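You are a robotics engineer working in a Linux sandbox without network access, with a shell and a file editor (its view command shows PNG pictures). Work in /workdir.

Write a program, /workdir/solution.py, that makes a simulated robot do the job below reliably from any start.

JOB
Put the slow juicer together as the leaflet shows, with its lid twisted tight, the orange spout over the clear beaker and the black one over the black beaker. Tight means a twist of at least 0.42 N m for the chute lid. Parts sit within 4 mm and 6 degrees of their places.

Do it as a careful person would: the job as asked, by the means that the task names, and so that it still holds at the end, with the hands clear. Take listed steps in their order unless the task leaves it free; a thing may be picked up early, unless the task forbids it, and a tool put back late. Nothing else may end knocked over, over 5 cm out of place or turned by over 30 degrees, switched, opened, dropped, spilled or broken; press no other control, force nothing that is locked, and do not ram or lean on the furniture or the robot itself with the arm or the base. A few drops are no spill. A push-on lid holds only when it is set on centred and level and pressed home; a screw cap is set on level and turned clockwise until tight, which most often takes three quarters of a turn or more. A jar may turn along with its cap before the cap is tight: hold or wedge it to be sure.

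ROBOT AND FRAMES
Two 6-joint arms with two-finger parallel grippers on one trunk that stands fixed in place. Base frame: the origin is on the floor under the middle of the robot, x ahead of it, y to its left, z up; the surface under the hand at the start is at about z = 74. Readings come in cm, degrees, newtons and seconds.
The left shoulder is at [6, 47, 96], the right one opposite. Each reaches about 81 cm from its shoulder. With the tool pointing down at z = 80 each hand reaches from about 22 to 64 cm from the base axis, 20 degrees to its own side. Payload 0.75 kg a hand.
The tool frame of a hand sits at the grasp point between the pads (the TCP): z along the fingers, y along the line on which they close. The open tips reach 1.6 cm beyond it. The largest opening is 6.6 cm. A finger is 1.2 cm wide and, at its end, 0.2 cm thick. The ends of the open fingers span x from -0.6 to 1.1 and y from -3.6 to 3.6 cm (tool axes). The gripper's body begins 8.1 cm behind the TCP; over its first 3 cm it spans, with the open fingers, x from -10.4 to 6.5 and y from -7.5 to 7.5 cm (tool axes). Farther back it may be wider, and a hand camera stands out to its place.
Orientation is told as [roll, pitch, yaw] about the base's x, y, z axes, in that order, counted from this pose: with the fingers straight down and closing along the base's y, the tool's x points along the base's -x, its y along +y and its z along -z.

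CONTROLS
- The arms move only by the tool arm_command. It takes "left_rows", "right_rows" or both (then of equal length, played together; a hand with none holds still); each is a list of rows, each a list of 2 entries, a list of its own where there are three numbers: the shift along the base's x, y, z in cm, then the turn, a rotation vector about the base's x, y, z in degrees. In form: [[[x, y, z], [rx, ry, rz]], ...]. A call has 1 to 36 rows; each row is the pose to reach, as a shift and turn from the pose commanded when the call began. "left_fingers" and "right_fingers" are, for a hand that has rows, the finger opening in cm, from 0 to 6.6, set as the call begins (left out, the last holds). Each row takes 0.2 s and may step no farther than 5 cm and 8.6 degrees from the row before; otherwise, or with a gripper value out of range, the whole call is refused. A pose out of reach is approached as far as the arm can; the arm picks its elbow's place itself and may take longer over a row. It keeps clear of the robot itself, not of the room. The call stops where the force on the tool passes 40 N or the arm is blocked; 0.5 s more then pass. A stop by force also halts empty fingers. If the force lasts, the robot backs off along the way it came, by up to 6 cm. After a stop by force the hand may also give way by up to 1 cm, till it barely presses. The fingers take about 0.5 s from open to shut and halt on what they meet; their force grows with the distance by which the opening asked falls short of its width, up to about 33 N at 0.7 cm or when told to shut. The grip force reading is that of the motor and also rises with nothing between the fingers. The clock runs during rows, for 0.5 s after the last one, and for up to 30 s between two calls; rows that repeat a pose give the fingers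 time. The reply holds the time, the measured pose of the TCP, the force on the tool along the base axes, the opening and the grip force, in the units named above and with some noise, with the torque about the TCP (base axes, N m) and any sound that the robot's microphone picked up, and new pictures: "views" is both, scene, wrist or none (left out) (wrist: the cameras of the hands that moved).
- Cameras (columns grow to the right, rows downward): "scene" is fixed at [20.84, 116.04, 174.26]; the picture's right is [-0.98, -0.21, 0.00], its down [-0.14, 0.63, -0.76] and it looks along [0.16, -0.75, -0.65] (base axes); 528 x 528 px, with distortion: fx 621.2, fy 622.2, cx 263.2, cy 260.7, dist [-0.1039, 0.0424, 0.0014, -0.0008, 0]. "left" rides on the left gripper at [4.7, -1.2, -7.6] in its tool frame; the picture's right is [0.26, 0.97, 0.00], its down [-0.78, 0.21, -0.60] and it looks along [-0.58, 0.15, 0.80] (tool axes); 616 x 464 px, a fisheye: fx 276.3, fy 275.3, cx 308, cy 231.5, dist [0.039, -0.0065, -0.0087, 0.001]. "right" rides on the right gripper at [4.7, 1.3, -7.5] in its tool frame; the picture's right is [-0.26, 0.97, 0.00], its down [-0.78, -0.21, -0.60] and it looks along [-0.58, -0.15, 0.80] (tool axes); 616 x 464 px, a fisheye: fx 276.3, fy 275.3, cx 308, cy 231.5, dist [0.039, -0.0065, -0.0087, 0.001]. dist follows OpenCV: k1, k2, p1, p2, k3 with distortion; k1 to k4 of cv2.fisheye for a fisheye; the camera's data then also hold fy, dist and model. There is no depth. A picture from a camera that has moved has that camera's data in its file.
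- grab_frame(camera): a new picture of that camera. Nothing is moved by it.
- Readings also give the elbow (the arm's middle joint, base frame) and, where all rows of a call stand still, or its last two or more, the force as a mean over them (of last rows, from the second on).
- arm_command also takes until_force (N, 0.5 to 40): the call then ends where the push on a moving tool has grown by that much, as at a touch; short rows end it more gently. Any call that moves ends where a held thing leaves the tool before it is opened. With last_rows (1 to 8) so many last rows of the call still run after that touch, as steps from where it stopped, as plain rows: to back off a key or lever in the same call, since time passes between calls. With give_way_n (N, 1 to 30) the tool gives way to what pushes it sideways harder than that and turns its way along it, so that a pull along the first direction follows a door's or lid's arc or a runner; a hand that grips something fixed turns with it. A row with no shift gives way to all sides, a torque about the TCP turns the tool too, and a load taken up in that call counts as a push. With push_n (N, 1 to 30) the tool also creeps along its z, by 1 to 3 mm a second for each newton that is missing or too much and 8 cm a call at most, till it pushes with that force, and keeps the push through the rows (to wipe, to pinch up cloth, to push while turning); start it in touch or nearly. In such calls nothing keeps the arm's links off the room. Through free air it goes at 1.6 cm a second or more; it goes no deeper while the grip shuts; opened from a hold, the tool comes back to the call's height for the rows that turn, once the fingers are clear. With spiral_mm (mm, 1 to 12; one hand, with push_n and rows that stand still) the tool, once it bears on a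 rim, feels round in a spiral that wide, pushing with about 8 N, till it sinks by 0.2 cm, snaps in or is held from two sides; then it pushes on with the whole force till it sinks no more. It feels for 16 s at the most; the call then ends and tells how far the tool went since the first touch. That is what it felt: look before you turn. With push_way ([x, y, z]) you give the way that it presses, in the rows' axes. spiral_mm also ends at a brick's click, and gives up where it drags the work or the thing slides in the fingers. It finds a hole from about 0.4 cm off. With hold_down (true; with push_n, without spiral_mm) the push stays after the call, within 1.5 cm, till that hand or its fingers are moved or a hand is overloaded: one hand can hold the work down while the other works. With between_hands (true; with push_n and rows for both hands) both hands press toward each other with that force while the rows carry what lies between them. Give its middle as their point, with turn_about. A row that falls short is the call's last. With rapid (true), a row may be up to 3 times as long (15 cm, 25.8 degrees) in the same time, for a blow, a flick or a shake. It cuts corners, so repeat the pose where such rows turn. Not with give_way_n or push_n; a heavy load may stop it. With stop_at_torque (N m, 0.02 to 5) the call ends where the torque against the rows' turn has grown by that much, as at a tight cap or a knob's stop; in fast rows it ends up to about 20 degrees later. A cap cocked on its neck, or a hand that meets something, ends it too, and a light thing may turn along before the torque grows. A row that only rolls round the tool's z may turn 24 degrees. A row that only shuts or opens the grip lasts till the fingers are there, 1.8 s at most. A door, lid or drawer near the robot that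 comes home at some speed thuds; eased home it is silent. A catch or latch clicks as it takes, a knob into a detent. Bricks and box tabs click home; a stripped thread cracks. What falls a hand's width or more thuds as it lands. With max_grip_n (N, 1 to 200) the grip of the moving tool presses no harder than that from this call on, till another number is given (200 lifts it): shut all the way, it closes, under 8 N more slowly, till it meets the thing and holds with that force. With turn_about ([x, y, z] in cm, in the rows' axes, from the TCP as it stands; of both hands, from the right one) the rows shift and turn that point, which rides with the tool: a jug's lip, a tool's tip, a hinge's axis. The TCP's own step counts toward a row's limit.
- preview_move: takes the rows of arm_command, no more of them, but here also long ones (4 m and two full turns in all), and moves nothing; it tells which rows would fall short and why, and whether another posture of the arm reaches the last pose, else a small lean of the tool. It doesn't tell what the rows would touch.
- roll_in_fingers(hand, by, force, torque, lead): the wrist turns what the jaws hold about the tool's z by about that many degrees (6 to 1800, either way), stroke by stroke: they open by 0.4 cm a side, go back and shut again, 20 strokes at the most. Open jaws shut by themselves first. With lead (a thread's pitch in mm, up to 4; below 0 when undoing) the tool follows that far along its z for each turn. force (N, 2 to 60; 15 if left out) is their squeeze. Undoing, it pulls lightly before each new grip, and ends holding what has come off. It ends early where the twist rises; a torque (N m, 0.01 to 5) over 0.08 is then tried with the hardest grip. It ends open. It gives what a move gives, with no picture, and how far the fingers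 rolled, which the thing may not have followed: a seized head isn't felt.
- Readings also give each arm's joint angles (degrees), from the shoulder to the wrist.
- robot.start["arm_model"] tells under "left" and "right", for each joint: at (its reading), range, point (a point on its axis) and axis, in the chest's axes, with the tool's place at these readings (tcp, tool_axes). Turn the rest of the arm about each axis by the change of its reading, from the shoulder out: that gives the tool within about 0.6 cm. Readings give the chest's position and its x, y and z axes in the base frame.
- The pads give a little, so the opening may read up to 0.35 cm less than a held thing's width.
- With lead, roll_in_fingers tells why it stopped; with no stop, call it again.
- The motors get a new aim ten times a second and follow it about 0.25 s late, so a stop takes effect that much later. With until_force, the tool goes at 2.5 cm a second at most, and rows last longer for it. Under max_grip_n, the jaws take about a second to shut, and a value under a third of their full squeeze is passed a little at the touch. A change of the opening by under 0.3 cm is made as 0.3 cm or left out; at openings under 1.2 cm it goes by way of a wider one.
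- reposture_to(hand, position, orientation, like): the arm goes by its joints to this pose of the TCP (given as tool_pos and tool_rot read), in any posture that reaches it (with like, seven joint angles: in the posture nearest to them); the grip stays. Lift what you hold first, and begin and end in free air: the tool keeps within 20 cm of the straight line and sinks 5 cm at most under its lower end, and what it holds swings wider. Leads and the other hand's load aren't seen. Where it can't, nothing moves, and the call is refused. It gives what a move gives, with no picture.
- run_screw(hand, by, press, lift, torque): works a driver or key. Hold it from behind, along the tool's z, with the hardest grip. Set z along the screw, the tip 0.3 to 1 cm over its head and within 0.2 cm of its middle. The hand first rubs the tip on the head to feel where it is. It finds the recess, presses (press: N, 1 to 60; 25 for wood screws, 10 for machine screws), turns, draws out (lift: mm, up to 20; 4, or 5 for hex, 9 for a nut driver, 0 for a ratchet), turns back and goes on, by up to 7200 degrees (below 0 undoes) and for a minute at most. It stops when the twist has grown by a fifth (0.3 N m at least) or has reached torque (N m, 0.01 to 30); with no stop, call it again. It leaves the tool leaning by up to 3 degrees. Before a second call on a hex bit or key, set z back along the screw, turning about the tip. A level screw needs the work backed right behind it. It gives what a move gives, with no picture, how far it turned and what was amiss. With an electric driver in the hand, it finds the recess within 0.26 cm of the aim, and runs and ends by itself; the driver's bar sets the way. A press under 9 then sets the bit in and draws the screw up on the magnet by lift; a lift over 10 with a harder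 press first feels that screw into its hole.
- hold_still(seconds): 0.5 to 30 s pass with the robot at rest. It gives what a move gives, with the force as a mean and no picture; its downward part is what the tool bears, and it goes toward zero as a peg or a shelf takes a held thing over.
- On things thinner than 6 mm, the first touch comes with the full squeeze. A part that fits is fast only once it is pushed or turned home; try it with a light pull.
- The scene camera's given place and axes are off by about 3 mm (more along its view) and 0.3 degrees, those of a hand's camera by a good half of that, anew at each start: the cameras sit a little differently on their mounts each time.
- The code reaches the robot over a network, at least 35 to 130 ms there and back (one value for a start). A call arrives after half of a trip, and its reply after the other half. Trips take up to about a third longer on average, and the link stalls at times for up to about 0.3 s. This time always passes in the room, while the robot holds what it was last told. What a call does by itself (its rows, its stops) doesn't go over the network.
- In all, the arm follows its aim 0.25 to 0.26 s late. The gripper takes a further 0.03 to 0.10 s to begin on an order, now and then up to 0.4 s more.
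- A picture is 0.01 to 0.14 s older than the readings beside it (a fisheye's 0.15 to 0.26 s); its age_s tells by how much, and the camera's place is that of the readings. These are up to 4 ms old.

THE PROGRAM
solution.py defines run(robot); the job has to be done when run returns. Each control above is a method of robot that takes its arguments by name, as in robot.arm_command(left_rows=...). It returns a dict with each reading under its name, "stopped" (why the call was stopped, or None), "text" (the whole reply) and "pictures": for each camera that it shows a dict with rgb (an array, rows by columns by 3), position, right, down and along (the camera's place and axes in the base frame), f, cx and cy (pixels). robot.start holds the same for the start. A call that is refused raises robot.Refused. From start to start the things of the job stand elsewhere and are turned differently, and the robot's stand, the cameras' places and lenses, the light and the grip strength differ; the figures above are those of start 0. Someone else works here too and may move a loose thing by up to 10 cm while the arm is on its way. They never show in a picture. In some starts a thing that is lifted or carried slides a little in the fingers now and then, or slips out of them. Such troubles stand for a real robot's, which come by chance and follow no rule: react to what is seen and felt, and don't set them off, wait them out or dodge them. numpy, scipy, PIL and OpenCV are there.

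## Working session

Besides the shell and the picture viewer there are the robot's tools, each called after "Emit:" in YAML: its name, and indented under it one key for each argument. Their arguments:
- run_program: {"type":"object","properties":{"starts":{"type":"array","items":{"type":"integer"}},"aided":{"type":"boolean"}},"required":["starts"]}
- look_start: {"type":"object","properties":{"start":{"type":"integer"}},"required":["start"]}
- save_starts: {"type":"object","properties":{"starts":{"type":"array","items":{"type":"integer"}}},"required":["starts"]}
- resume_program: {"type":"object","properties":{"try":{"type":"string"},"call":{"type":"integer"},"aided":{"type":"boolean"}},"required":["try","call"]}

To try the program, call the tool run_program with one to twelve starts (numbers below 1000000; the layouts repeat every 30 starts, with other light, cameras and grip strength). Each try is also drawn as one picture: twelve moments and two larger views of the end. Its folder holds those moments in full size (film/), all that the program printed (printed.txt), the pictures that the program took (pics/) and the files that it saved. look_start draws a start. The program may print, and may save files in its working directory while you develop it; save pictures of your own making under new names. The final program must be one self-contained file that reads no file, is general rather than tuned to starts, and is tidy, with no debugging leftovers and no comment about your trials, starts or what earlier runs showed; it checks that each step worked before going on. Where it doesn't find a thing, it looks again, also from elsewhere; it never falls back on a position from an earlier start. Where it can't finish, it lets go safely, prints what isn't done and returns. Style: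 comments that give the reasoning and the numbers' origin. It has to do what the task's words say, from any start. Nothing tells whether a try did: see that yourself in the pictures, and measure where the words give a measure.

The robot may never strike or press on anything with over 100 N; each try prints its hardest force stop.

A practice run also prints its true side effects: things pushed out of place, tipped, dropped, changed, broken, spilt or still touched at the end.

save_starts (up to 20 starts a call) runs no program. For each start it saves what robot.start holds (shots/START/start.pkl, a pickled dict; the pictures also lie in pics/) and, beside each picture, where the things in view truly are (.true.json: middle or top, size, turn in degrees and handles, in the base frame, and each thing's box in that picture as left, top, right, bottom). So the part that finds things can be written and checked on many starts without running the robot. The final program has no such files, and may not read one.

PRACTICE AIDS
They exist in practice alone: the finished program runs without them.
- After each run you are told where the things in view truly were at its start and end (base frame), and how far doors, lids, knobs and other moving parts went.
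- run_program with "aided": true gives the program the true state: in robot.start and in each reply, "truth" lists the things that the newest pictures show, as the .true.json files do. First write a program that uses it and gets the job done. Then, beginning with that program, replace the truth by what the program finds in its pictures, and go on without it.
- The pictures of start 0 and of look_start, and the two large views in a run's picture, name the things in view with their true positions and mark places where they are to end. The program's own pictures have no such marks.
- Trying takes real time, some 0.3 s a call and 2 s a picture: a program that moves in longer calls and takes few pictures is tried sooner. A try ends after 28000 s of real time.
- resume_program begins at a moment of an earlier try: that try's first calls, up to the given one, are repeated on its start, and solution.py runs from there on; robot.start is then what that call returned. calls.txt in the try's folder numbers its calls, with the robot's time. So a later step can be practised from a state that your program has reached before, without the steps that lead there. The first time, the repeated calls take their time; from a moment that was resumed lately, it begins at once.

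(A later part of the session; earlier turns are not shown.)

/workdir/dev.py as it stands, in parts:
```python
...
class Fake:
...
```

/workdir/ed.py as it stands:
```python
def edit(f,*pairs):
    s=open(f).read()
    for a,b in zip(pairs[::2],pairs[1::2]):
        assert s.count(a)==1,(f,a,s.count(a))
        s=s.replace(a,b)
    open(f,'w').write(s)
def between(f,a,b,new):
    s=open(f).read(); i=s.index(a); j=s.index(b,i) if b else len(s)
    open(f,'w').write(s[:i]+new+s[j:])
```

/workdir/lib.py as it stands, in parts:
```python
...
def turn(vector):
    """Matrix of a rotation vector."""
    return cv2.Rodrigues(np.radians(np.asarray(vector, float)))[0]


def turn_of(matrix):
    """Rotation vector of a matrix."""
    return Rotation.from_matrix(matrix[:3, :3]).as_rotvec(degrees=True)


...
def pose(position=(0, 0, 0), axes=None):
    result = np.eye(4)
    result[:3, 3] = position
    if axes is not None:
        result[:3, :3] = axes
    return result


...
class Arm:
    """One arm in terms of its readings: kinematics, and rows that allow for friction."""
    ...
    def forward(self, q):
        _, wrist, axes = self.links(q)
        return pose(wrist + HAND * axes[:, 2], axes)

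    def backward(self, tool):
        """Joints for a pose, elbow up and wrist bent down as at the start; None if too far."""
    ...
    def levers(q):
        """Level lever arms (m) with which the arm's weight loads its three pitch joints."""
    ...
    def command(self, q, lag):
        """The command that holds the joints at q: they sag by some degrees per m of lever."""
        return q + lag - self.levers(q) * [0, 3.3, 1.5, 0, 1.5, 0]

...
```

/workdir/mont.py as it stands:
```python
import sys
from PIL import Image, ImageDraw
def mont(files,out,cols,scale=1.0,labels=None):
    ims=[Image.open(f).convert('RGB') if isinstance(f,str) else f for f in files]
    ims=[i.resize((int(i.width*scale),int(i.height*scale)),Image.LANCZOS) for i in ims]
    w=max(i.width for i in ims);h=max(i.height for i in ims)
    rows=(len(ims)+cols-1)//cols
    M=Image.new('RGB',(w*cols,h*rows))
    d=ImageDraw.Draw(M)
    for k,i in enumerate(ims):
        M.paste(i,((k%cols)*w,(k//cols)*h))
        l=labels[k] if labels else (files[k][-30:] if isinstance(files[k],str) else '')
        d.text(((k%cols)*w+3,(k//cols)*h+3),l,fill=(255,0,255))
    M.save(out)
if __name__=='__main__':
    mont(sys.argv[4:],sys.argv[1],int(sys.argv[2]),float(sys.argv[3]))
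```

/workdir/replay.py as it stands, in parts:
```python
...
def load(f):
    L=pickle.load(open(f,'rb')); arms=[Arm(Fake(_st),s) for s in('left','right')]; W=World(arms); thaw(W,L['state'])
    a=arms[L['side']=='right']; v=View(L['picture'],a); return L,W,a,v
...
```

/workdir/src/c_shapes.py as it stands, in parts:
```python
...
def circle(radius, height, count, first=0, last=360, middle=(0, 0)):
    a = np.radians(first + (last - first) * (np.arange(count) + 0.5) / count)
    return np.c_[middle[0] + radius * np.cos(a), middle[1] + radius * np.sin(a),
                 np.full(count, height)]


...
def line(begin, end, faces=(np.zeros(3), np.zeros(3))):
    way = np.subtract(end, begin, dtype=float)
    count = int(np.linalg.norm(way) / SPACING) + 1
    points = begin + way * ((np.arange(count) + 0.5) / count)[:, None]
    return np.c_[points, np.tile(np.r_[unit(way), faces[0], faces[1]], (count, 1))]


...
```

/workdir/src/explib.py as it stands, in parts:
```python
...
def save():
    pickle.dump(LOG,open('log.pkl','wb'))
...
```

```bash
cd /workdir && cut -c1-250 runs/014_start30/printed.txt | head -70
```

```text
== [228] auger: right tilt 30 az -60>49 cost 1.4 
  [231] t301 look r:juic95/90 auge90/75 | rel [-17.00 -17.82   3.83] lean 0.3 err [-0.20 -0.12 -0.02] truelean 0 yaw 71.3/73.0
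  [234] t305 look r:juic96/87 auge87/78 | rel [-17.11 -17.85   3.83] lean 0.2 err [-0.31 -0.15 -0.02] truelean 0 yaw 71.8/73.0
  [240] t312 look r:juic100/97 auge86/81 | rel [-17.29 -18.00   6.92] lean 0.9 err [-0.29 -0.10  0.07] truelean 0 yaw 71.5/73.0 w1.47
  [243] t321 look r:base83/80 cham85/80 auge79/70 | rel [-1.13 -7.12 24.38] lean 0.8 err [-0.03 -0.22  0.33] truelean 1 yaw -149.9/-149.0 w1.47
  [246] t324 look r:stra77/71 auge82/76 | rel [ 0.07 -0.02 22.49] lean 0.7 err [-0.03 -0.32  0.24] truelean 1 yaw -150.7/-149.0 w1.47
   [263] down (0, 0) 6.9(-1,-0,-2) 6.3(-1,-0,-2) 5.4(0,0,1) 5.4(1,1,-4) 4.3(0,0,2) 4.1(0,0,-2) 3.9(0,-1,-5) 3.1(1,-0,-3) 2.9(-1,-1,-7) 2.1(-1,-1,-4) 1.3(-1,-0,-1) 0.8(-0,-1,-2) 0.7(-1,-2,-7) 0.6(-2,-2,-11) F [ 1.00 -0.40 13.60]
  [265] t340 look r:cham92/89 stra78/82 auge79/76 | rel [ 0.19  0.01 14.92] lean 1.5 err [ 0.09 -0.19  0.27] truelean 4 yaw -150.7/-149.0 w1.50
   [274] down (0, 0) 1.4(-1,-1,-5) 0.8(-1,-1,-4) 0.7(-1,-1,-8) F [-7.50 -6.50 -0.40]
  [276] t349 look r:cham94/89 stra83/86 auge86/82 | rel [ 0.00 -0.08 14.90] lean 1.5 err [ 0.00 -0.28  0.35] truelean 3 yaw -150.1/-148.0 w1.47
   [280] down (0.2, 0.1) 1.6(-0,-1,-7) 1.6(-0,-2,-12) F [-7.70 -6.30  1.80]
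  [282] t354 look r:cham93/89 stra87/88 auge83/80 | rel [ 0.15  0.00 16.02] lean 3.4 err [ 0.05 -0.30  0.37] truelean 6 yaw -150.4/-150.0 w1.47
   [290] down (-0.2, -0.1) 3.2(-0,0,-5) 3.2(-0,-0,-10) F [-7.00 -6.10 -0.70]
    [291] press 5 az 82.4 z 96.06 F [-4.70 -3.50  0.90] T [ 0.09 -0.33 -0.11] w1.50
    [292] press 5 az 86.1 z 96.10 F [-7.00 -5.20  1.00] T [ 0.09 -0.34 -0.17] w1.50
    [293] press 5 az 89.9 z 96.12 F [-6.80 -6.00  1.50] T [ 0.07 -0.32 -0.18] w1.50
    [294] press 5 az 87.2 z 95.33 F [14.50 10.30 -1.70] T [ 0.18 -0.16  0.10] w1.50
   [296] down (-0.2, -0.1) 2.6(0,5,-7) 2.4(-0,2,-11) F [ 0.80 -1.40  3.30]
  [298] t367 look r:cham87/89 stra80/84 auge80/74 | rel [-0.05 -0.34 16.67] lean 1.4 err [ 0.05 -0.44  0.42] truelean 1 yaw -142.1/-141.0 w1.47
   [306] down (-0.1, 0.2) 3.7(0,-1,-6) 3.8(-1,-2,-12) F [-2.50 -2.40 -0.10]
  [308] t376 look r:cham89/85 stra81/81 auge81/77 | rel [-0.06  0.43 17.99] lean 0.7 err [-0.06 -0.37  0.34] truelean 1 yaw -150.7/-150.0 w1.47
   [316] down (0.1, -0.2) 5.7(1,0,-5) 5.8(-1,-1,-11) F [-0.40 -0.20  0.20]
  [318] t384 look r:cham90/89 stra83/92 auge84/80 | rel [ 0.20 -0.08 20.05] lean 1.1 err [-0.00 -0.28  0.30] truelean 1 yaw -150.0/-149.0 w1.47
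Trying again: the auger does not go down
== [319] auger: right tilt 38 az 78>29 cost 1.5 
  [321] t387 look r:auge88/83 | rel [ 0.33 -0.06 22.85] lean 1.3 err [ 0.03 -0.36  0.30] truelean 1 yaw -150.1/-149.0 w1.47
  [324] t395 look r:base94/90 cham85/86 stra83/82 pulp85/73 juic81/73 auge83/79 | rel [-8.90  3.63 24.61] lean 0.4 err [-0.30 -0.07  0.46] truelean 0 yaw 149.0/150.0 w1.47
  [327] t398 look r:auge85/72 | rel [-0.03 -0.17 22.72] lean 0.3 err [-0.23 -0.07  0.37] truelean 1 yaw 150.5/151.0 w1.47
   [342] down (0, 0) 6.7(-0,-1,0) 6.0(-0,3,2) 5.7(-1,1,-0) 5.1(-1,-1,-0) 4.5(-1,-1,0) 3.7(1,1,3) 3.4(-0,0,1) 3.0(2,-1,-1) 2.5(1,-2,-2) 1.7(1,-0,1) 1.3(1,-1,-1) 0.5(1,-1,2) 0.5(1,-1,-3) 0.5(-0,-2,-9) F [1.50 6.50 6.20]
  [347] t416 look r:cham94/92 stra79/80 pulp67/61 juic74/72 auge89/76 | rel [-0.23 -0.13 14.88] lean 2.3 err [-0.23 -0.23  0.53] truelean 0 yaw 158.6/150.0
   NOT SEATED auger off [ 0.14 -0.23  0.58] lean 2.4 yaw -111.0 | true [48.0, -1.9, 88.3] tilt 0 yaw 150.0
== [347] auger: right tilt 32 az 38>49 cost 0.9 
  [350] t421 look r:base74/67 cham86/82 stra75/76 pulp78/64 juic68/59 auge84/73 | rel [-0.19 -0.16 14.96] lean 2.3 err [-0.19 -0.26  0.61] truelean 0 yaw 161.5/150.0
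  [353] t424 look r:cham89/85 stra82/84 pulp93/80 auge80/79 | rel [-0.18 -0.16 14.91] lean 2.2 err [-0.18 -0.26  0.56] truelean 0 yaw 162.5/150.0
  [358] t431 look r:cham93/91 stra77/73 pulp91/81 seal96/76 auge83/77 | rel [-0.03 -0.18 21.82] lean 0.5 err [-0.13 -0.28  0.37] truelean 1 yaw 161.5/150.0 w1.47
  [361] t434 look r:base89/86 cham79/80 pulp78/54 juic87/79 auge81/75 | rel [-6.17 -3.03 23.73] lean 0.2 err [-0.07 -0.23  0.18] truelean 1 yaw 150.1/138.0 w1.47
  [364] t438 look r:cham92/88 stra84/73 auge79/71 | rel [-0.10  0.20 22.87] lean 0.7 err [-0.10 -0.20  0.22] truelean 1 yaw 150.2/138.0 w1.47
   [377] down (0, 0) 7.0(-0,1,-2) 6.6(0,-1,-4) 5.6(0,0,0) 5.4(-1,-1,-3) 4.6(-2,2,-0) 3.9(0,1,2) 2.7(1,0,8) 2.4(1,1,5) 2.3(1,0,1) 2.2(-2,-1,-4) 2.2(-2,-1,-9) F [6.20 7.00 6.30]
  [379] t450 look r:cham94/93 stra76/83 pulp69/69 auge83/74 | rel [ 0.20 -0.09 16.44] lean 0.9 err [ 0.10 -0.19  0.19] truelean 2 yaw 149.9/136.0 w1.50
   [387] down (0, 0) 3.3(-1,-1,-8) 3.2(-3,-4,-13) F [0.20 1.00 3.70]
    [388] press 5 az 25.9 z 95.74 F [-4.30 -8.50 -0.40] T [ 0.12 -0.09  0.12] w1.47
    [389] press 5 az 21.3 z 95.70 F [-6.30 -9.00  1.00] T [ 0.03 -0.02  0.12] w1.47
    [390] press 5 az 17.3 z 95.67 F [-4.70 -8.30  0.20] T [-0.01  0.01  0.13] w1.47
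    [391] press 5 az 21.0 z 95.69 F [ 7.30 10.80  2.30] T [-0.11 -0.05 -0.09] w1.47
    [392] press 5 az 25.4 z 95.74 F [ 7.80 11.20  1.30] T [-0.09 -0.12 -0.06] w1.47
    [393] press 5 az 29.8 z 95.74 F [7.90 9.70 1.20] T [-0.01 -0.08 -0.10] w1.47
    [394] press 5 az 33.5 z 95.12 F [ 8.20 10.50 -2.90] T [ 0.00 -0.08 -0.04] w1.47
   [397] down (0, 0) 2.2(-0,0,-6) 1.6(-1,0,-6) 1.5(-1,0,-10) F [-6.20 -9.20  2.00]
  [399] t467 look r:cham90/89 stra81/85 pulp85/79 auge75/72 | rel [ 0.05  0.02 15.79] lean 0.8 err [ 0.05 -0.08  0.14] truelean 1 yaw 153.5/137.0 w1.47
   [407] down (0.2, 0.1) 2.0(-3,-4,-6) 2.0(-6,-6,-11) F [ 5.70  6.60 -1.40]
  [409] t475 look r:cham93/94 stra78/81 auge81/74 | rel [ 0.32  0.24 16.29] lean 8.2 err [ 0.02 -0.16  0.24] truelean 9 yaw 140.3/143.0 w1.53
   [417] down (-0.2, -0.1) 3.3(-1,-0,-6) 3.3(-2,-1,-11) F [-2.40 -2.10  6.10]
    [418] press 5 az 37.1 z 95.33 F [-0.20 -2.20  1.30] T [ 0.11 -0.09  0.07] w1.50
   [424] down (-0.2, -0.1) 2.2(-1,3,-4) 1.8(-2,2,-6) 1.1(-1,3,-5) 0.5(-1,3,-4) 0.3(-3,-1,-7) 0.3(-4,-1,-13) F [-6.90 -9.60  8.40]
  [429] t494 look r:cham87/83 stra81/79 pulp85/69 juic81/70 auge92/83 | rel [-0.11 -0.06 14.63] lean 1.9 err [-0.01 -0.16  0.28] truelean 0 yaw 149.0/149.0
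   SEATED auger off [ 0.08 -0.12  0.33] lean 2.0 yaw -120.7 | true [47.9, -1.9, 88.3] tilt 0 yaw 149.0
== [429] lid: left tilt 30 az -120>-50 cost 1.2 
  [433] t506 look l:base88/85 cham100/93 pulp92/90 lid91/92 | rel [-4.22 50.38  3.28] lean 0.2 err [-0.22  0.28 -0.07] truelean 0 | cham [47.8, -2.0, 87.2] y-88.0 t0 est y-88.2 lid [44.0, 48.1, 77.3] y119.0
  [436] t508 look l:base92/85 cham97/91 pulp80/82 lid96/95 | rel [-4.23 50.39  3.28] lean 0.2 err [-0.23  0.29 -0.07] truelean 0 | cham [47.8, -2.0, 87.2] y-88.0 t0 est y-88.1 lid [44.0, 48.1, 77.3] y119.0
  [441] t515 look l:lid93/94 | rel [-4.07 50.39  6.30] lean 2.2 err [-0.17  0.29  0.05] truelean 1 w4.62 | cham [47.8, -2.0, 87.2] y-88.0 t0 est y-88.1 lid [44.1, 48.1, 80.2] y119.0
  [444] t524 look l:cham81/87 stra72/75 auge97/92 lid94/92 | rel [-8.55 -6.99 24.21] lean 0.8 err [-0.45 -0.29  0.36] truelean 2 w4.62 | cham [47.8, -2.0, 87.2] y-88.0 t0 est y-88.2 lid [39.9, -8.7, 97.8] y-172.0
  [447] t527 look l:lid90/90 | rel [-0.02  0.14 22.12] lean 0.3 err [-0.42 -0.26  0.37] truelean 1 w4.62 | cham [47.8, -2.0, 87.2] y-88.0 t0 est y-88.2 lid [48.4, -1.6, 95.7] y-172.0
   [453] down (0, 0) 1.3(-1,0,-3) 0.9(-3,4,-4) 0.8(-3,4,-9) F [ 5.80 -6.10  6.40]
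  [455] t534 look l:lid86/89 | rel [ 0.16 -0.45 20.63] lean 0.6 err [-0.44 -0.35  0.28] truelean 1 w4.62 | cham [47.8, -2.0, 87.3] y-88.0 t0 est y-88.2 lid [48.6, -2.1, 94.3] y-171.0
   [461] down (0, 0) 1.8(-1,1,-6) 1.6(-1,1,-10) F [-2.70  2.20  0.80]
  [463] t540 look l:lid91/88 | rel [-0.02 -0.12 21.44] lean 1.1 err [-0.42 -0.32  0.39] truelean 1 w4.62 | cham [47.8, -2.0, 87.2] y-88.0 t0 est y-88.2 lid [48.4, -1.8, 95.0] y-172.0
   [467] down (0.2, 0.1) 2.6(-0,-1,-6) 2.2(0,0,-8) 1.7(-0,1,-8) F [-2.40  2.80  1.90]
  [469] t545 look l:lid90/87 | rel [ 0.17 -0.03 21.49] lean 0.5 err [-0.43 -0.33  0.44] truelean 1 w4.62 | cham [47.8, -2.0, 87.2] y-88.0 t0 est y-88.2 lid [48.6, -1.7, 95.0] y-172.0
   [473] down (-0.2, -0.1) 2.6(0,-0,-5) 2.4(0,1,-9) F [-1.50  2.00  2.20]
  [475] t550 look l:lid92/87 | rel [-0.32 -0.20 22.15] lean 0.4 err [-0.42 -0.30  0.40] truelean 0 w4.62 | cham [47.8, -2.0, 87.2] y-88.0 t0 est y-88.2 lid [48.1, -1.9, 95.7] y-171.0
```

```bash
cd /workdir && sed -n 70,100p runs/014_start30/printed.txt | cut -c1-190 | grep -v press; cat > mv.py <<'EOF'
from dev import *
def moves(d):
    f=open(d+'/moves.pkl','rb'); out=[]
    while True:
        try: out.append(pickle.load(f))
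        except EOFError: return out
if __name__=='__main__':
    st=pickle.load(open('shots/0/start.pkl','rb')); A={s:Arm(Fake(st),s) for s in('left','right')}
    for m in moves(glob.glob('runs/%s*'%sys.argv[1])[0]):
        if int(sys.argv[2])<=m['n']<=int(sys.argv[3]):
            a=A[m['side']]; J=[1,2,4]
            print(m['n'],len(m['path']),'want',(m['path'][-1]-m['q0'])[J],'got',(m['q']-m['q0'])[J],'lag',m['lag1'][J],'str',m['strain1'][J],'dz want %.2f got %.2f'%(a.forward(m['path'][-1])[2,3]-a.forward(m['q0'])[2,3],a.forward(m['q'])[2,3]-a.forward(m['q0'])[2,3]),m['force'])
EOF
python mv.py 014 296 318
```

```text
  [475] t550 look l:lid92/87 | rel [-0.32 -0.20 22.15] lean 0.4 err [-0.42 -0.30  0.40] truelean 0 w4.62 | cham [47.8, -2.0, 87.2] y-88.0 t0 est y-88.2 lid [48.1, -1.9, 95.7] y-171.0
   [487] down (-0.1, 0.2) 3.3(-3,1,-6) 2.1(0,1,1) 1.5(0,-1,1) 1.2(-1,0,-1) 0.9(-2,2,-3) 0.8(-3,2,-8) F [ 5.50 -6.30  9.30]
  [489] t561 look l:lid95/92 | rel [ 0.19 -0.05 20.63] lean 2.3 err [-0.41 -0.35  0.38] truelean 2 w4.62 | cham [47.9, -2.0, 87.2] y-88.0 t0 est y-88.2 lid [48.6, -1.7, 94.2] y-172.0
   [494] down (0.1, -0.2) 1.3(-0,1,-3) 0.9(0,0,-4) 0.9(-0,1,-9) F [-2.40  2.50  3.30]
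  [496] t567 look l:lid83/82 | rel [ 0.02 -0.27 20.69] lean 0.6 err [-0.38 -0.37  0.34] truelean 0 w4.62 | cham [47.9, -2.0, 87.2] y-88.0 t0 est y-88.2 lid [48.4, -1.9, 94.3] y-172.0
Trying again: the lid does not go down
== [497] lid: left tilt 37 az -49>-48 cost 0.4 
  [499] t570 look l:lid96/92 | rel [-0.09 -0.23 22.17] lean 1.2 err [-0.39 -0.33  0.42] truelean 1 w4.62 | cham [47.9, -2.0, 87.2] y-88.0 t0 est y-88.2 lid [48.3, -1.9, 95.7] y-172.0
  [502] t573 look l:cham95/92 lid89/93 | rel [-9.57 -4.18 24.09] lean 0.4 err [-0.37 -0.28  0.34] truelean 1 w4.62 | cham [47.9, -2.0, 87.2] y-88.0 t0 est y-88.1 lid [38.8, -5.9, 97.7] y-172
  [505] t576 look l:lid92/90 | rel [ 0.04  0.06 22.71] lean 0.5 err [-0.36 -0.24  0.36] truelean 1 w4.59 | cham [47.9, -2.0, 87.2] y-88.0 t0 est y-88.1 lid [48.4, -1.7, 96.3] y-171.0
   [514] down (0, 0) 1.2(-0,2,-2) 0.9(-1,1,-4) 0.8(-1,1,-9) F [ 8.70 -9.60  3.40]
  [516] t585 look l:lid85/86 | rel [-0.06 -0.01 20.61] lean 0.8 err [-0.36 -0.21  0.26] truelean 1 w4.59 | cham [47.9, -2.0, 87.2] y-88.0 t0 est y-88.1 lid [48.3, -1.8, 94.3] y-171.0
   [525] down (0, 0) 1.2(2,-1,-1) 0.9(-0,1,-3) 0.7(-1,2,-6) 0.6(-2,3,-11) F [ 0.70 -1.40  7.70]
  [527] t594 look l:lid82/85 | rel [ 0.16 -0.21 20.45] lean 2.1 err [-0.34 -0.11  0.30] truelean 3 w4.59 | cham [47.9, -2.0, 87.2] y-89.0 t0 est y-88.1 lid [48.5, -2.1, 94.1] y-171.0
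   [537] down (0.2, 0.1) 1.4(-0,-1,-2) 0.8(-0,1,-2) 0.8(-1,1,-7) 0.8(-1,2,-13) F [-7.60  8.00  7.50]
  [539] t604 look l:lid84/82 | rel [ 0.20 -0.07 20.58] lean 0.7 err [-0.40 -0.17  0.33] truelean 1 w4.59 | cham [47.9, -1.9, 87.2] y-89.0 t0 est y-88.1 lid [48.6, -1.9, 94.2] y-171.0
   [544] down (-0.2, -0.1) 1.5(-0,-1,-5) 0.9(-1,1,-4) 0.5(-1,2,-6) 0.4(-2,4,-11) F [ 3.40 -2.30 10.00]
  [549] t614 look l:juic88/72 lid87/86 | rel [-0.15 -0.14 19.91] lean 0.6 err [ 0.05 -0.04  0.06] truelean 0 | cham [47.8, -2.1, 87.2] y-90.0 t0 est y-88.1 lid [47.8, -2.1, 93.8] y-168.0
   SEATED lid off [ 0.10 -0.07  0.11] lean 0.6 yaw 160.0 | true [47.8, -2.1, 93.8] tilt 0 yaw -168.0
== [549] stroke right tilt 30 az 90 arc 80 cost -9.2
  [553] t624 look r:lid83/83 | rel [-0.16 -0.08 19.82] lean 0.1 err [ 0.04  0.02 -0.03] truelean 0 | cham [47.8, -2.1, 87.2] y-90.0 t0 est y-88.1 lid [47.8, -2.1, 93.8] y-168.0
  [556] t627 look r:lid81/85 | rel [-0.15 -0.08 19.82] lean 0.0 err [ 0.05  0.02 -0.03] truelean 0 | cham [47.8, -2.1, 87.2] y-90.0 t0 est y-88.1 lid [47.8, -2.1, 93.8] y-168.0
296 1 want [ 1.37  0.00 -1.53] got [ 0.18  0.29 -0.96] lag [ 0.65 -0.40 -0.10] str [ 1.19 -0.29 -0.57] dz want -1.30 got -0.23 [ 0.80 -1.40  3.30]
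299 4 want [-1.42  0.24 -2.95] got [-2.16  0.91 -2.54] lag [ 0.09 -0.40 -0.10] str [0.00 0.00 0.00] dz want 0.82 got 1.13 [ 0.40 -0.10 -5.00]
300 1 want [ 0.43  0.00 -1.06] got [-0.15  0.25 -1.52] lag [ 0.65 -0.40  0.10] str [ 0.50 -0.25  0.25] dz want -0.33 got 0.21 [ 3.00  2.30 -2.10]
301 1 want [0.47 0.00 0.20] got [ 0.11 -0.20 -0.16] lag [ 0.65 -0.20  0.10] str [0.36 0.00 0.36] dz want -0.55 got 0.02 [ 5.30  4.20 -0.10]
302 1 want [0.44 0.00 0.52] got [-0.02  0.10  0.13] lag [ 0.65 -0.30  0.10] str [0.45 0.00 0.39] dz want -0.56 got -0.08 [5.50 4.30 0.20]
303 1 want [0.39 0.00 0.26] got [-0.02  0.03 -0.01] lag [ 0.65 -0.33  0.10] str [0.41 0.00 0.28] dz want -0.48 got 0.00 [ 3.60  2.70 -1.30]
304 1 want [0.40 0.00 0.25] got [-0.02 -0.02  0.21] lag [ 0.65 -0.32  0.10] str [0.41 0.00 0.04] dz want -0.48 got -0.02 [-2.90 -2.90 -3.90]
305 1 want [0.50 0.00 0.00] got [ 0.03 -0.07  0.09] lag [ 0.65 -0.25  0.01] str [0.48 0.00 0.00] dz want -0.56 got 0.01 [-1.10 -1.60 -2.30]
306 1 want [ 1.04  0.00 -0.20] got [-0.05  0.07 -0.45] lag [ 0.65 -0.32  0.10] str [1.08 0.00 0.07] dz want -1.10 got 0.07 [-2.50 -2.40 -0.10]
309 1 want [-0.37 -1.23  2.54] got [-1.29 -0.92  2.22] lag [ 0.27 -0.40  0.10] str [0.00 0.00 0.00] dz want 0.91 got 1.75 [ 0.80  1.50 -4.50]
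310 1 want [0.79 0.00 0.02] got [-0.02 -0.08  0.30] lag [ 0.65 -0.32 -0.10] str [ 0.75  0.00 -0.09] dz want -0.85 got 0.06 [-7.00 -5.50 -3.60]
311 1 want [ 0.94 -0.17  0.00] got [-0.04 -0.26  0.02] lag [ 0.65 -0.30 -0.10] str [ 0.98  0.00 -0.02] dz want -0.89 got 0.23 [-9.30 -6.40 -2.40]
312 1 want [1.04 0.00 0.12] got [ 0.05 -0.09  0.18] lag [ 0.65 -0.21  0.01] str [0.99 0.00 0.00] dz want -1.12 got 0.00 [-7.50 -5.00 -1.80]
313 1 want [1.04 0.00 0.07] got [-0.02 -0.16  0.25] lag [ 0.65 -0.05 -0.10] str [1.07 0.00 0.00] dz want -1.12 got 0.08 [-0.80  0.30  0.20]
314 1 want [ 1.14  0.00 -0.06] got [ 0.08 -0.05  0.06] lag [ 0.65 -0.00 -0.10] str [ 1.05  0.00 -0.13] dz want -1.20 got -0.05 [-9.10 -7.30 -2.30]
315 1 want [0.53 0.00 0.11] got [ 0.05 -0.09  0.46] lag [ 0.65  0.09 -0.10] str [ 0.48  0.00 -0.19] dz want -0.59 got -0.06 [-4.40 -3.10 -3.40]
316 1 want [ 1.03  0.00 -0.41] got [ 0.01  0.02 -0.53] lag [0.65 0.07 0.02] str [1.02 0.00 0.00] dz want -1.04 got 0.07 [-0.40 -0.20  0.20]
```

```bash
cd /workdir && cat > t9.py <<'EOF'
from mv import *
st=pickle.load(open('shots/0/start.pkl','rb')); A={s:Arm(Fake(st),s) for s in('left','right')}
def tau(a,q,F,T):
    t=a.forward(q); J=np.array([np.r_[(a.forward(q+s)[:3,3]-t[:3,3])/100,np.radians(turn_of(a.forward(q+s)[:3,:3]@t[:3,:3].T))]/np.radians(.01) for s in .01*np.eye(6)])
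    return -J@np.r_[F,T]
if __name__=='__main__':
  cmd=None
  for m in moves(glob.glob('runs/%s*'%sys.argv[1])[0]):
    if int(sys.argv[2])<=m['n']<=int(sys.argv[3]):
        a=A[m['side']]; J=[1,2,4]
        lead=m['lag1']+m['strain1']
        print(m['n'],len(m['path']),'dq',(m['q']-m['q0'])[J],'lead',lead[J],'tau',tau(a,m['q'],m['force'],m['torque'])[J], 'q',m['q'][J].round())
EOF
python t9.py 014 247 263; python t9.py 014 299 316
```

```text
247 1 dq [ 0.09  2.29 -1.92] lead [-0.65  0.40 -0.10] tau [-0.17  3.00  3.19] q [39.00 48.00 69.00]
248 1 dq [0.01 0.02 0.11] lead [-0.65  0.40 -0.10] tau [-0.29  2.65  2.98] q [39.00 48.00 69.00]
249 1 dq [-0.28 -0.03  0.08] lead [-0.65  0.40 -0.10] tau [-0.76  1.94  2.37] q [39.00 48.00 69.00]
250 1 dq [-0.17  0.97 -1.03] lead [-0.50  0.40 -0.10] tau [-0.10  3.13  3.28] q [39.00 49.00 68.00]
251 1 dq [ 0.10  1.02 -1.01] lead [-0.61  0.40 -0.10] tau [-0.15  3.05  3.11] q [39.00 50.00 67.00]
252 1 dq [-0.15  1.84 -1.39] lead [-0.50 -0.12  0.10] tau [-0.49  3.05  3.25] q [39.00 52.00 66.00]
253 1 dq [ 0.01 -0.05  0.19] lead [-0.51 -0.07 -0.10] tau [-2.66 -0.80  0.60] q [39.00 52.00 66.00]
254 1 dq [-0.18  2.62 -2.72] lead [-0.32 -0.40  0.10] tau [0.66 3.67 3.15] q [39.00 54.00 63.00]
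255 1 dq [-0.06  0.39 -0.34] lead [ 0.65 -0.40  0.10] tau [-1.34 -2.51 -1.73] q [39.00 55.00 63.00]
256 1 dq [ 0.39 -0.22 -0.06] lead [ 1.14 -0.48  0.16] tau [ 0.19 -0.38 -0.50] q [39.00 55.00 63.00]
257 1 dq [ 0.73  0.06 -0.01] lead [ 0.65 -0.40 -0.10] tau [-1.77 -3.61 -2.61] q [40.00 55.00 63.00]
258 1 dq [ 0.19  0.00 -0.54] lead [ 1.22 -0.40  0.07] tau [ 2.06  0.13 -0.94] q [40.00 55.00 62.00]
259 1 dq [ 0.83 -0.08  0.00] lead [ 0.65 -0.32  0.07] tau [ 0.18 -1.03 -1.12] q [41.00 55.00 62.00]
260 1 dq [ 0.90 -0.19 -0.00] lead [ 0.57 -0.12 -0.10] tau [-0.30 -2.14 -1.92] q [42.00 54.00 62.00]
261 1 dq [-0.12  1.35 -1.40] lead [ 0.65  0.39 -0.10] tau [6.24 4.73 1.43] q [41.00 56.00 61.00]
262 1 dq [-0.47  1.11 -1.19] lead [ 1.12  0.79 -0.42] tau [7.15 4.48 0.70] q [41.00 57.00 60.00]
263 1 dq [-0.68  1.73 -1.76] lead [ 1.33  1.07 -0.71] tau [8.05 4.89 0.79] q [40.00 59.00 58.00]
299 4 dq [-2.16  0.91 -2.54] lead [ 0.09 -0.40 -0.10] tau [-2.96 -1.80 -0.22] q [35.00 65.00 54.00]
300 1 dq [-0.15  0.25 -1.52] lead [ 1.15 -0.65  0.35] tau [-1.39 -0.12  0.37] q [35.00 65.00 52.00]
301 1 dq [ 0.11 -0.20 -0.16] lead [ 1.01 -0.20  0.46] tau [-0.11  1.35  1.16] q [35.00 65.00 52.00]
302 1 dq [-0.02  0.10  0.13] lead [ 1.10 -0.30  0.49] tau [-0.02  1.41  1.10] q [35.00 65.00 52.00]
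303 1 dq [-0.02  0.03 -0.01] lead [ 1.06 -0.33  0.38] tau [-0.78  0.45  0.74] q [35.00 65.00 52.00]
304 1 dq [-0.02 -0.02  0.21] lead [ 1.06 -0.32  0.14] tau [-2.25 -2.25 -0.91] q [35.00 65.00 52.00]
305 1 dq [ 0.03 -0.07  0.09] lead [ 1.13 -0.25  0.01] tau [-1.48 -1.36 -0.57] q [35.00 65.00 52.00]
306 1 dq [-0.05  0.07 -0.45] lead [ 1.73 -0.32  0.17] tau [-0.18 -0.89 -0.71] q [35.00 65.00 52.00]
309 1 dq [-1.29 -0.92  2.22] lead [ 0.27 -0.40  0.10] tau [-2.63 -1.32 -0.01] q [34.00 64.00 54.00]
310 1 dq [-0.02 -0.08  0.30] lead [ 1.40 -0.32 -0.19] tau [-1.94 -3.09 -1.75] q [34.00 64.00 54.00]
311 1 dq [-0.04 -0.26  0.02] lead [ 1.63 -0.30 -0.12] tau [-1.16 -3.08 -2.15] q [34.00 64.00 54.00]
312 1 dq [ 0.05 -0.09  0.18] lead [ 1.64 -0.21  0.01] tau [-0.82 -2.38 -1.67] q [34.00 63.00 55.00]
313 1 dq [-0.02 -0.16  0.25] lead [ 1.72 -0.05 -0.10] tau [ 0.02 -0.11 -0.19] q [34.00 63.00 55.00]
314 1 dq [ 0.08 -0.05  0.06] lead [ 1.70 -0.00 -0.23] tau [-1.17 -3.20 -2.28] q [34.00 63.00 55.00]
315 1 dq [ 0.05 -0.09  0.46] lead [ 1.13  0.09 -0.29] tau [-1.85 -2.28 -1.15] q [34.00 63.00 55.00]
316 1 dq [ 0.01  0.02 -0.53] lead [1.67 0.07 0.02] tau [ 0.01 -0.13 -0.16] q [34.00 63.00 55.00]
```

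```bash
cd /workdir && python mv.py 014 245 263 | cut -c1-170; sed -n 250,258p runs/014_start30/calls.txt | cut -c1-330
```

```text
247 1 want [-0.36  2.67 -2.13] got [ 0.09  2.29 -1.92] lag [-0.65  0.40 -0.10] str [0.00 0.00 0.00] dz want -0.97 got -1.23 [13.00 11.70  1.00]
248 1 want [-0.32  0.13  0.00] got [0.01 0.02 0.11] lag [-0.65  0.40 -0.10] str [0.00 0.00 0.00] dz want 0.26 got -0.04 [11.60 10.40  0.40]
249 1 want [-0.28  0.00 -0.02] got [-0.28 -0.03  0.08] lag [-0.65  0.40 -0.10] str [0.00 0.00 0.00] dz want 0.31 got 0.29 [10.10  9.00 -0.20]
250 1 want [-0.02  1.10 -1.07] got [-0.17  0.97 -1.03] lag [-0.50  0.40 -0.10] str [0.00 0.00 0.00] dz want -0.53 got -0.31 [13.20 11.70  1.00]
251 1 want [ 0.00  1.45 -1.25] got [ 0.10  1.02 -1.01] lag [-0.61  0.40 -0.10] str [0.00 0.00 0.00] dz want -0.77 got -0.63 [12.70 11.90  0.90]
252 1 want [-0.02  1.31 -1.08] got [-0.15  1.84 -1.39] lag [-0.50 -0.12  0.10] str [0.00 0.00 0.00] dz want -0.69 got -0.84 [13.60 11.80  0.00]
253 1 want [ 0.00  0.00 -0.08] got [ 0.01 -0.05  0.19] lag [-0.51 -0.07 -0.10] str [0.00 0.00 0.00] dz want 0.01 got -0.00 [ 3.30  2.80 -4.30]
254 1 want [ 0.00  1.89 -2.11] got [-0.18  2.62 -2.72] lag [-0.32 -0.40  0.10] str [0.00 0.00 0.00] dz want -0.94 got -1.13 [12.60 11.70  1.60]
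255 1 want [ 0.43 -0.12  0.00] got [-0.06  0.39 -0.34] lag [ 0.65 -0.40  0.10] str [0.00 0.00 0.00] dz want -0.37 got -0.15 [-7.30 -4.90 -2.40]
256 1 want [ 0.88 -0.30  0.00] got [ 0.39 -0.22 -0.06] lag [ 0.65 -0.40  0.10] str [ 0.49 -0.08  0.06] dz want -0.75 got -0.25 [-1.50 -1.80  0.50]
257 1 want [ 0.98  0.00 -0.19] got [ 0.73  0.06 -0.01] lag [ 0.65 -0.40 -0.10] str [0.00 0.00 0.00] dz want -1.04 got -0.81 [-11.20  -7.20  -3.00]
258 1 want [ 0.75  0.00 -0.37] got [ 0.19  0.00 -0.54] lag [ 0.65 -0.40  0.07] str [ 0.57 -0.00  0.00] dz want -0.76 got -0.13 [-3.40 -4.10  3.90]
259 1 want [1.07 0.00 0.00] got [ 0.83 -0.08  0.00] lag [ 0.65 -0.32  0.07] str [0.00 0.00 0.00] dz want -1.16 got -0.84 [-4.40 -3.50  0.60]
260 1 want [ 0.81  0.00 -0.13] got [ 0.90 -0.19 -0.00] lag [ 0.57 -0.12 -0.10] str [0.00 0.00 0.00] dz want -0.86 got -0.83 [-8.30 -5.80 -0.10]
261 1 want [ 0.00  1.42 -1.55] got [-0.12  1.35 -1.40] lag [ 0.65  0.39 -0.10] str [0.00 0.00 0.00] dz want -0.72 got -0.49 [ 4.90  2.90 10.50]
262 1 want [ 0.00  1.50 -1.51] got [-0.47  1.11 -1.19] lag [ 0.65  0.40 -0.10] str [ 0.47  0.39 -0.32] dz want -0.78 got -0.05 [ 1.10  1.20 12.30]
263 1 want [ 0.00  2.40 -2.37] got [-0.68  1.73 -1.76] lag [ 0.65  0.40 -0.10] str [ 0.68  0.67 -0.61] dz want -1.24 got -0.12 [ 1.00 -0.40 13.60]
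250 327.9 s arm_command
251 328.7 s arm_command
252 329.6 s arm_command
253 330.4 s arm_command
254 331.2 s arm_command
255 332.2 s arm_command
256 333.1 s arm_command
257 333.9 s arm_command
258 334.7 s arm_command
```

```bash
cd /workdir && cat > t10.py <<'EOF'
from mv import *
import matplotlib; matplotlib.use('Agg'); import matplotlib.pyplot as plt
st=pickle.load(open('shots/0/start.pkl','rb')); A={s:Arm(Fake(st),s) for s in('left','right')}
def trace(d,side):
    a=A[side]; C=None; out=[]
    for m in moves(d):
        if m['side']!=side: continue
        a.q,a.lag,a.strain=m['q0'],m['lag0'],m['strain0']
        if C is None: C=a.forward(a.command(a.q,a.lag+a.strain))
        if len(m['path'])>36: C=None; continue
        rows,lag,strain=a.rows(list(m['path']),m['lead'],m['kw'].get('press',0)); s,r=rows[-1]
        C=pose(C[:3,3]+s,turn(r)@C[:3,:3]); c=a.backward(C)
        if c is None or m['short'] or m['stopped']: C=None; continue
        out.append((m['n'],c-a.command(m['q'],0),m['q']-m['q0'],m['lag1']+m['strain1'],len(m['path']),m['q'],m['path'][-1]-(m['path'][-2] if len(m['path'])>1 else m['q0'])))
    return out
if __name__=='__main__':
    fig,ax=plt.subplots(4,1,figsize=(15,10))
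    for k,(side,j) in enumerate([('right',1),('right',2),('left',1),('left',2)]):
        T=trace('runs/014_start30',side); n=np.arange(len(T)); L=np.array([t[1][j] for t in T]); dq=np.array([t[2][j] for t in T]); B=np.array([t[3][j] for t in T])
        ax[k].plot(n,L,'k-',lw=.5); ax[k].plot(n,B,'c-',lw=.5); ax[k].plot(n[dq>.15],L[dq>.15],'r^',ms=4); ax[k].plot(n[dq<-.15],L[dq<-.15],'bv',ms=4); ax[k].grid(); ax[k].set_ylabel('%s %d'%(side,j)); ax[k].set_xticks(n[::10]); ax[k].set_xticklabels([t[0] for t in T][::10]); ax[k].set_ylim(np.median(L)-2.5,np.median(L)+2.5)
    plt.tight_layout(); plt.savefig('v/a.png',dpi=90)
EOF
rm -f v/a.png; python t10.py
```

```text
Traceback (most recent call last):
  File "/workdir/t10.py", line 2, in <module>
    import matplotlib; matplotlib.use('Agg'); import matplotlib.pyplot as plt
    ^^^^^^^^^^^^^^^^^
ModuleNotFoundError: No module named 'matplotlib'
```

View /workdir/v/a.png

```text
The path /workdir/v/a.png does not exist. Please provide a valid path.
```

```bash
cd /workdir && python - <<'EOF'
from ed import *
between('t10.py','import matplotlib','st=pickle','')
between('t10.py',"if __name__",None,'''def plot(d,sel):
    ims=[]
    for side,j in sel:
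        T=trace(d,side); L=np.array([t[1][j] for t in T]); dq=np.array([t[2][j] for t in T]); B=np.array([t[3][j] for t in T]); im=np.full((240,1400,3),255,np.uint8); mid=np.round(np.median(L))
        X=lambda i:int(30+i*1360/len(T)); Y=lambda v:int(120-(v-mid)*48)
        for v in range(-2,3): cv2.line(im,(30,Y(mid+v)),(1400,Y(mid+v)),(210,)*3); cv2.putText(im,'%d'%(mid+v),(2,Y(mid+v)+4),0,.4,(0,0,0))
        for i in range(len(T)):
            if i: cv2.line(im,(X(i-1),Y(L[i-1])),(X(i),Y(L[i])),(0,0,0),1,cv2.LINE_AA); cv2.line(im,(X(i-1),Y(B[i-1]+mid)),(X(i),Y(B[i]+mid)),(0,200,200),1,cv2.LINE_AA)
            if abs(dq[i])>.15: cv2.circle(im,(X(i),Y(L[i])),3 if abs(dq[i])<3 else 5,(255,0,0) if dq[i]>0 else (0,0,255),-1)
            if i%10==0: cv2.putText(im,str(T[i][0]),(X(i)-10,235),0,.35,(0,0,0))
        cv2.putText(im,'%s %d'%(side,j),(40,14),0,.5,(0,120,0)); ims.append(im)
    Image.fromarray(np.vstack(ims)).save('v/a.png')
if __name__=='__main__': plot('runs/014_start30',[('right',1),('right',2),('left',1),('left',2)])
''')
EOF
rm -f v/a.png; python t10.py
```

```text
(no output)
```

View /workdir/v/a.png

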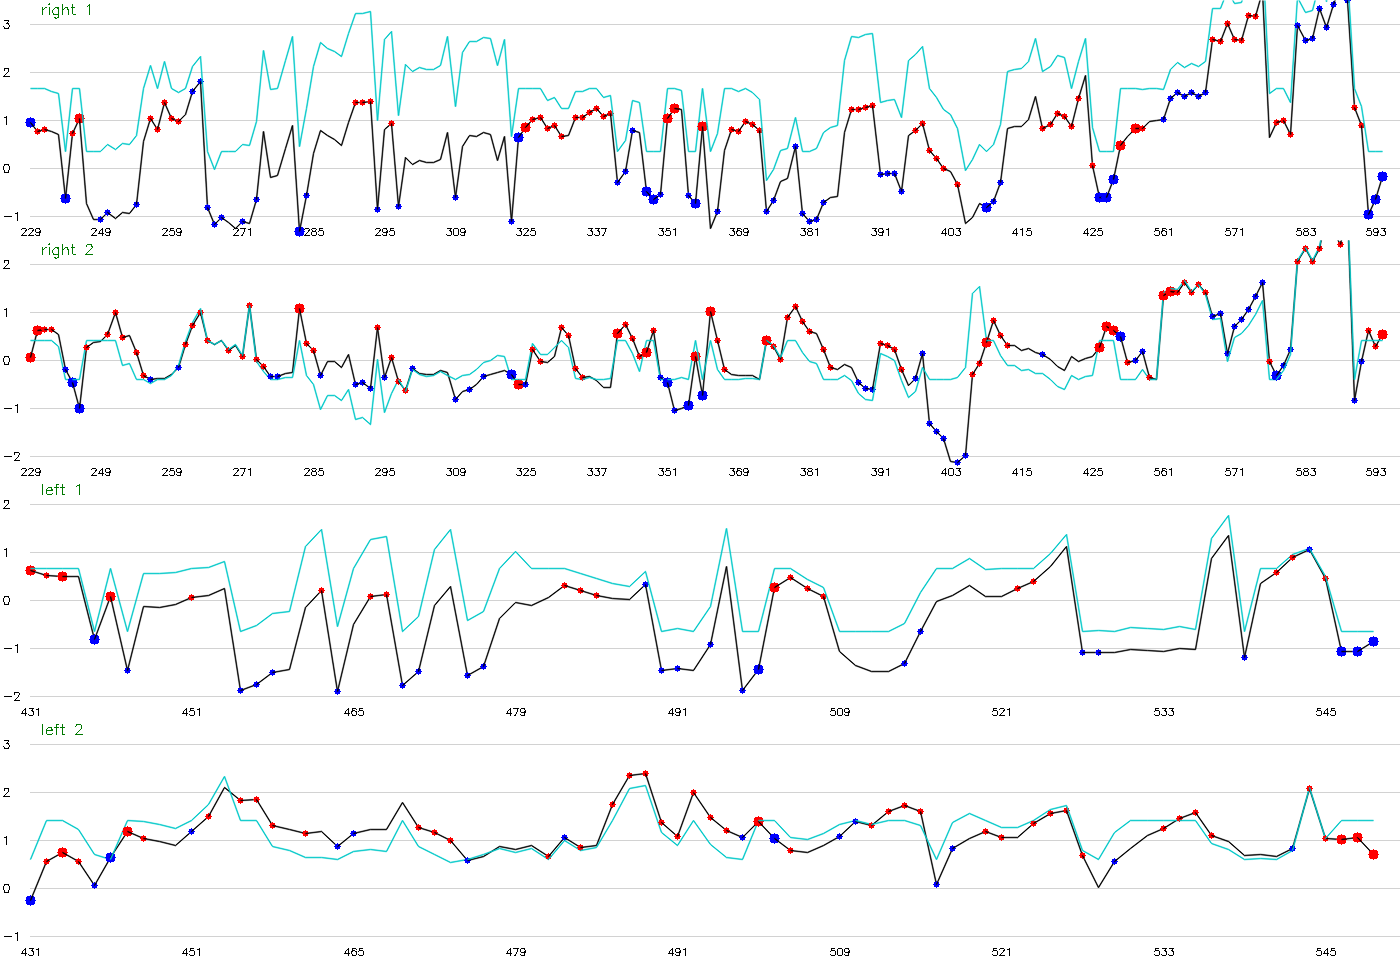

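```bash
cd /workdir && cat > t11.py <<'EOF'
from t10 import *
def trace2(d,side):
    a=A[side]; C=None; out=[]; seg=0
    for m in moves(d):
        if m['side']!=side: continue
        a.q,a.lag,a.strain=m['q0'],m['lag0'],m['strain0']
        if C is None: C=a.forward(a.command(a.q,a.lag+a.strain)); seg+=1
        if len(m['path'])>36: C=None; continue
        rows,lag,strain=a.rows(list(m['path']),m['lead'],m['kw'].get('press',0)); s,r=rows[-1]
        C=pose(C[:3,3]+s,turn(r)@C[:3,:3]); c=a.backward(C)
        if c is None or m['short'] or m['stopped']: C=None; continue
        if m['kw'].get('press') or m['force'][2]>5 and len(m['path'])==1: continue
        P=np.r_[[m['q0']],m['path']]; last=P[-1]-P[max(-4,-len(P))]; steady=np.abs(np.sign(np.diff(P[-4:],axis=0)).mean(0))>.99
        out.append(dict(seg=(d,side,seg),lead=c-m['q'],way=np.sign(last)*(abs(last)>.2)*steady*((m['q']-m['q0'])*np.sign(last)>.15),n=len(m['path']),lev=a.levers(m['q']),q=m['q']))
    return out
D=[e for d in glob.glob('runs/01[24]*') for s in A for e in trace2(d,s)]
for j in range(6):
  for name,sel in(('long',lambda e:e['n']>1),('step',lambda e:e['n']==1)):
    E=[e for e in D if e['way'][j] and sel(e)]; segs=sorted({e['seg'] for e in E})
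    X=np.array([[e['way'][j],e['way'][j]*abs(e['lev'][j]),e['lev'][j]]+[e['seg']==s for s in segs] for e in E],float); y=np.array([e['lead'][j] for e in E]); w=np.ones(len(y))
    for _ in range(8):
        x=np.linalg.solve((X.T*w)@X+1e-3*np.eye(X.shape[1]),(X.T*w)@y); r=y-X@x; w=1/(1+(r/.3)**2)
    print(j,name,len(E),'a %.2f b %.2f sag %.2f'%tuple(x[:3]),'mad %.2f'%np.median(abs(r)),'p90 %.2f'%np.percentile(abs(r),90),'lever range',np.percentile([e['lev'][j] for e in E],[5,50,95]))
EOF
python t11.py
```

```text
0 long 96 a 0.31 b 0.00 sag 0.00 mad 0.08 p90 0.20 lever range [0.00 0.00 0.00]
0 step 17 a 0.24 b 0.00 sag 0.00 mad 0.12 p90 0.38 lever range [0.00 0.00 0.00]
1 long 120 a 0.22 b 1.41 sag -3.72 mad 0.11 p90 0.34 lever range [0.12 0.34 0.46]
1 step 69 a 0.49 b 1.04 sag -6.02 mad 0.14 p90 0.44 lever range [0.39 0.43 0.45]
2 long 121 a 0.14 b 0.97 sag -2.13 mad 0.16 p90 0.58 lever range [0.16 0.30 0.34]
2 step 64 a 0.63 b -0.59 sag -2.17 mad 0.25 p90 0.67 lever range [0.33 0.34 0.35]
3 long 103 a 0.13 b 0.00 sag 0.00 mad 0.10 p90 0.45 lever range [0.00 0.00 0.00]
3 step 51 a 0.25 b 0.00 sag 0.00 mad 0.19 p90 0.42 lever range [0.00 0.00 0.00]
4 long 124 a 0.16 b -0.79 sag -1.19 mad 0.15 p90 0.57 lever range [-0.09  0.02  0.12]
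4 step 79 a 0.34 b -2.32 sag -1.41 mad 0.23 p90 0.53 lever range [0.08 0.10 0.14]
5 long 112 a 0.32 b 0.00 sag 0.00 mad 0.17 p90 0.52 lever range [0.00 0.00 0.00]
5 step 71 a 0.32 b 0.00 sag 0.00 mad 0.15 p90 0.42 lever range [0.00 0.00 0.00]
```

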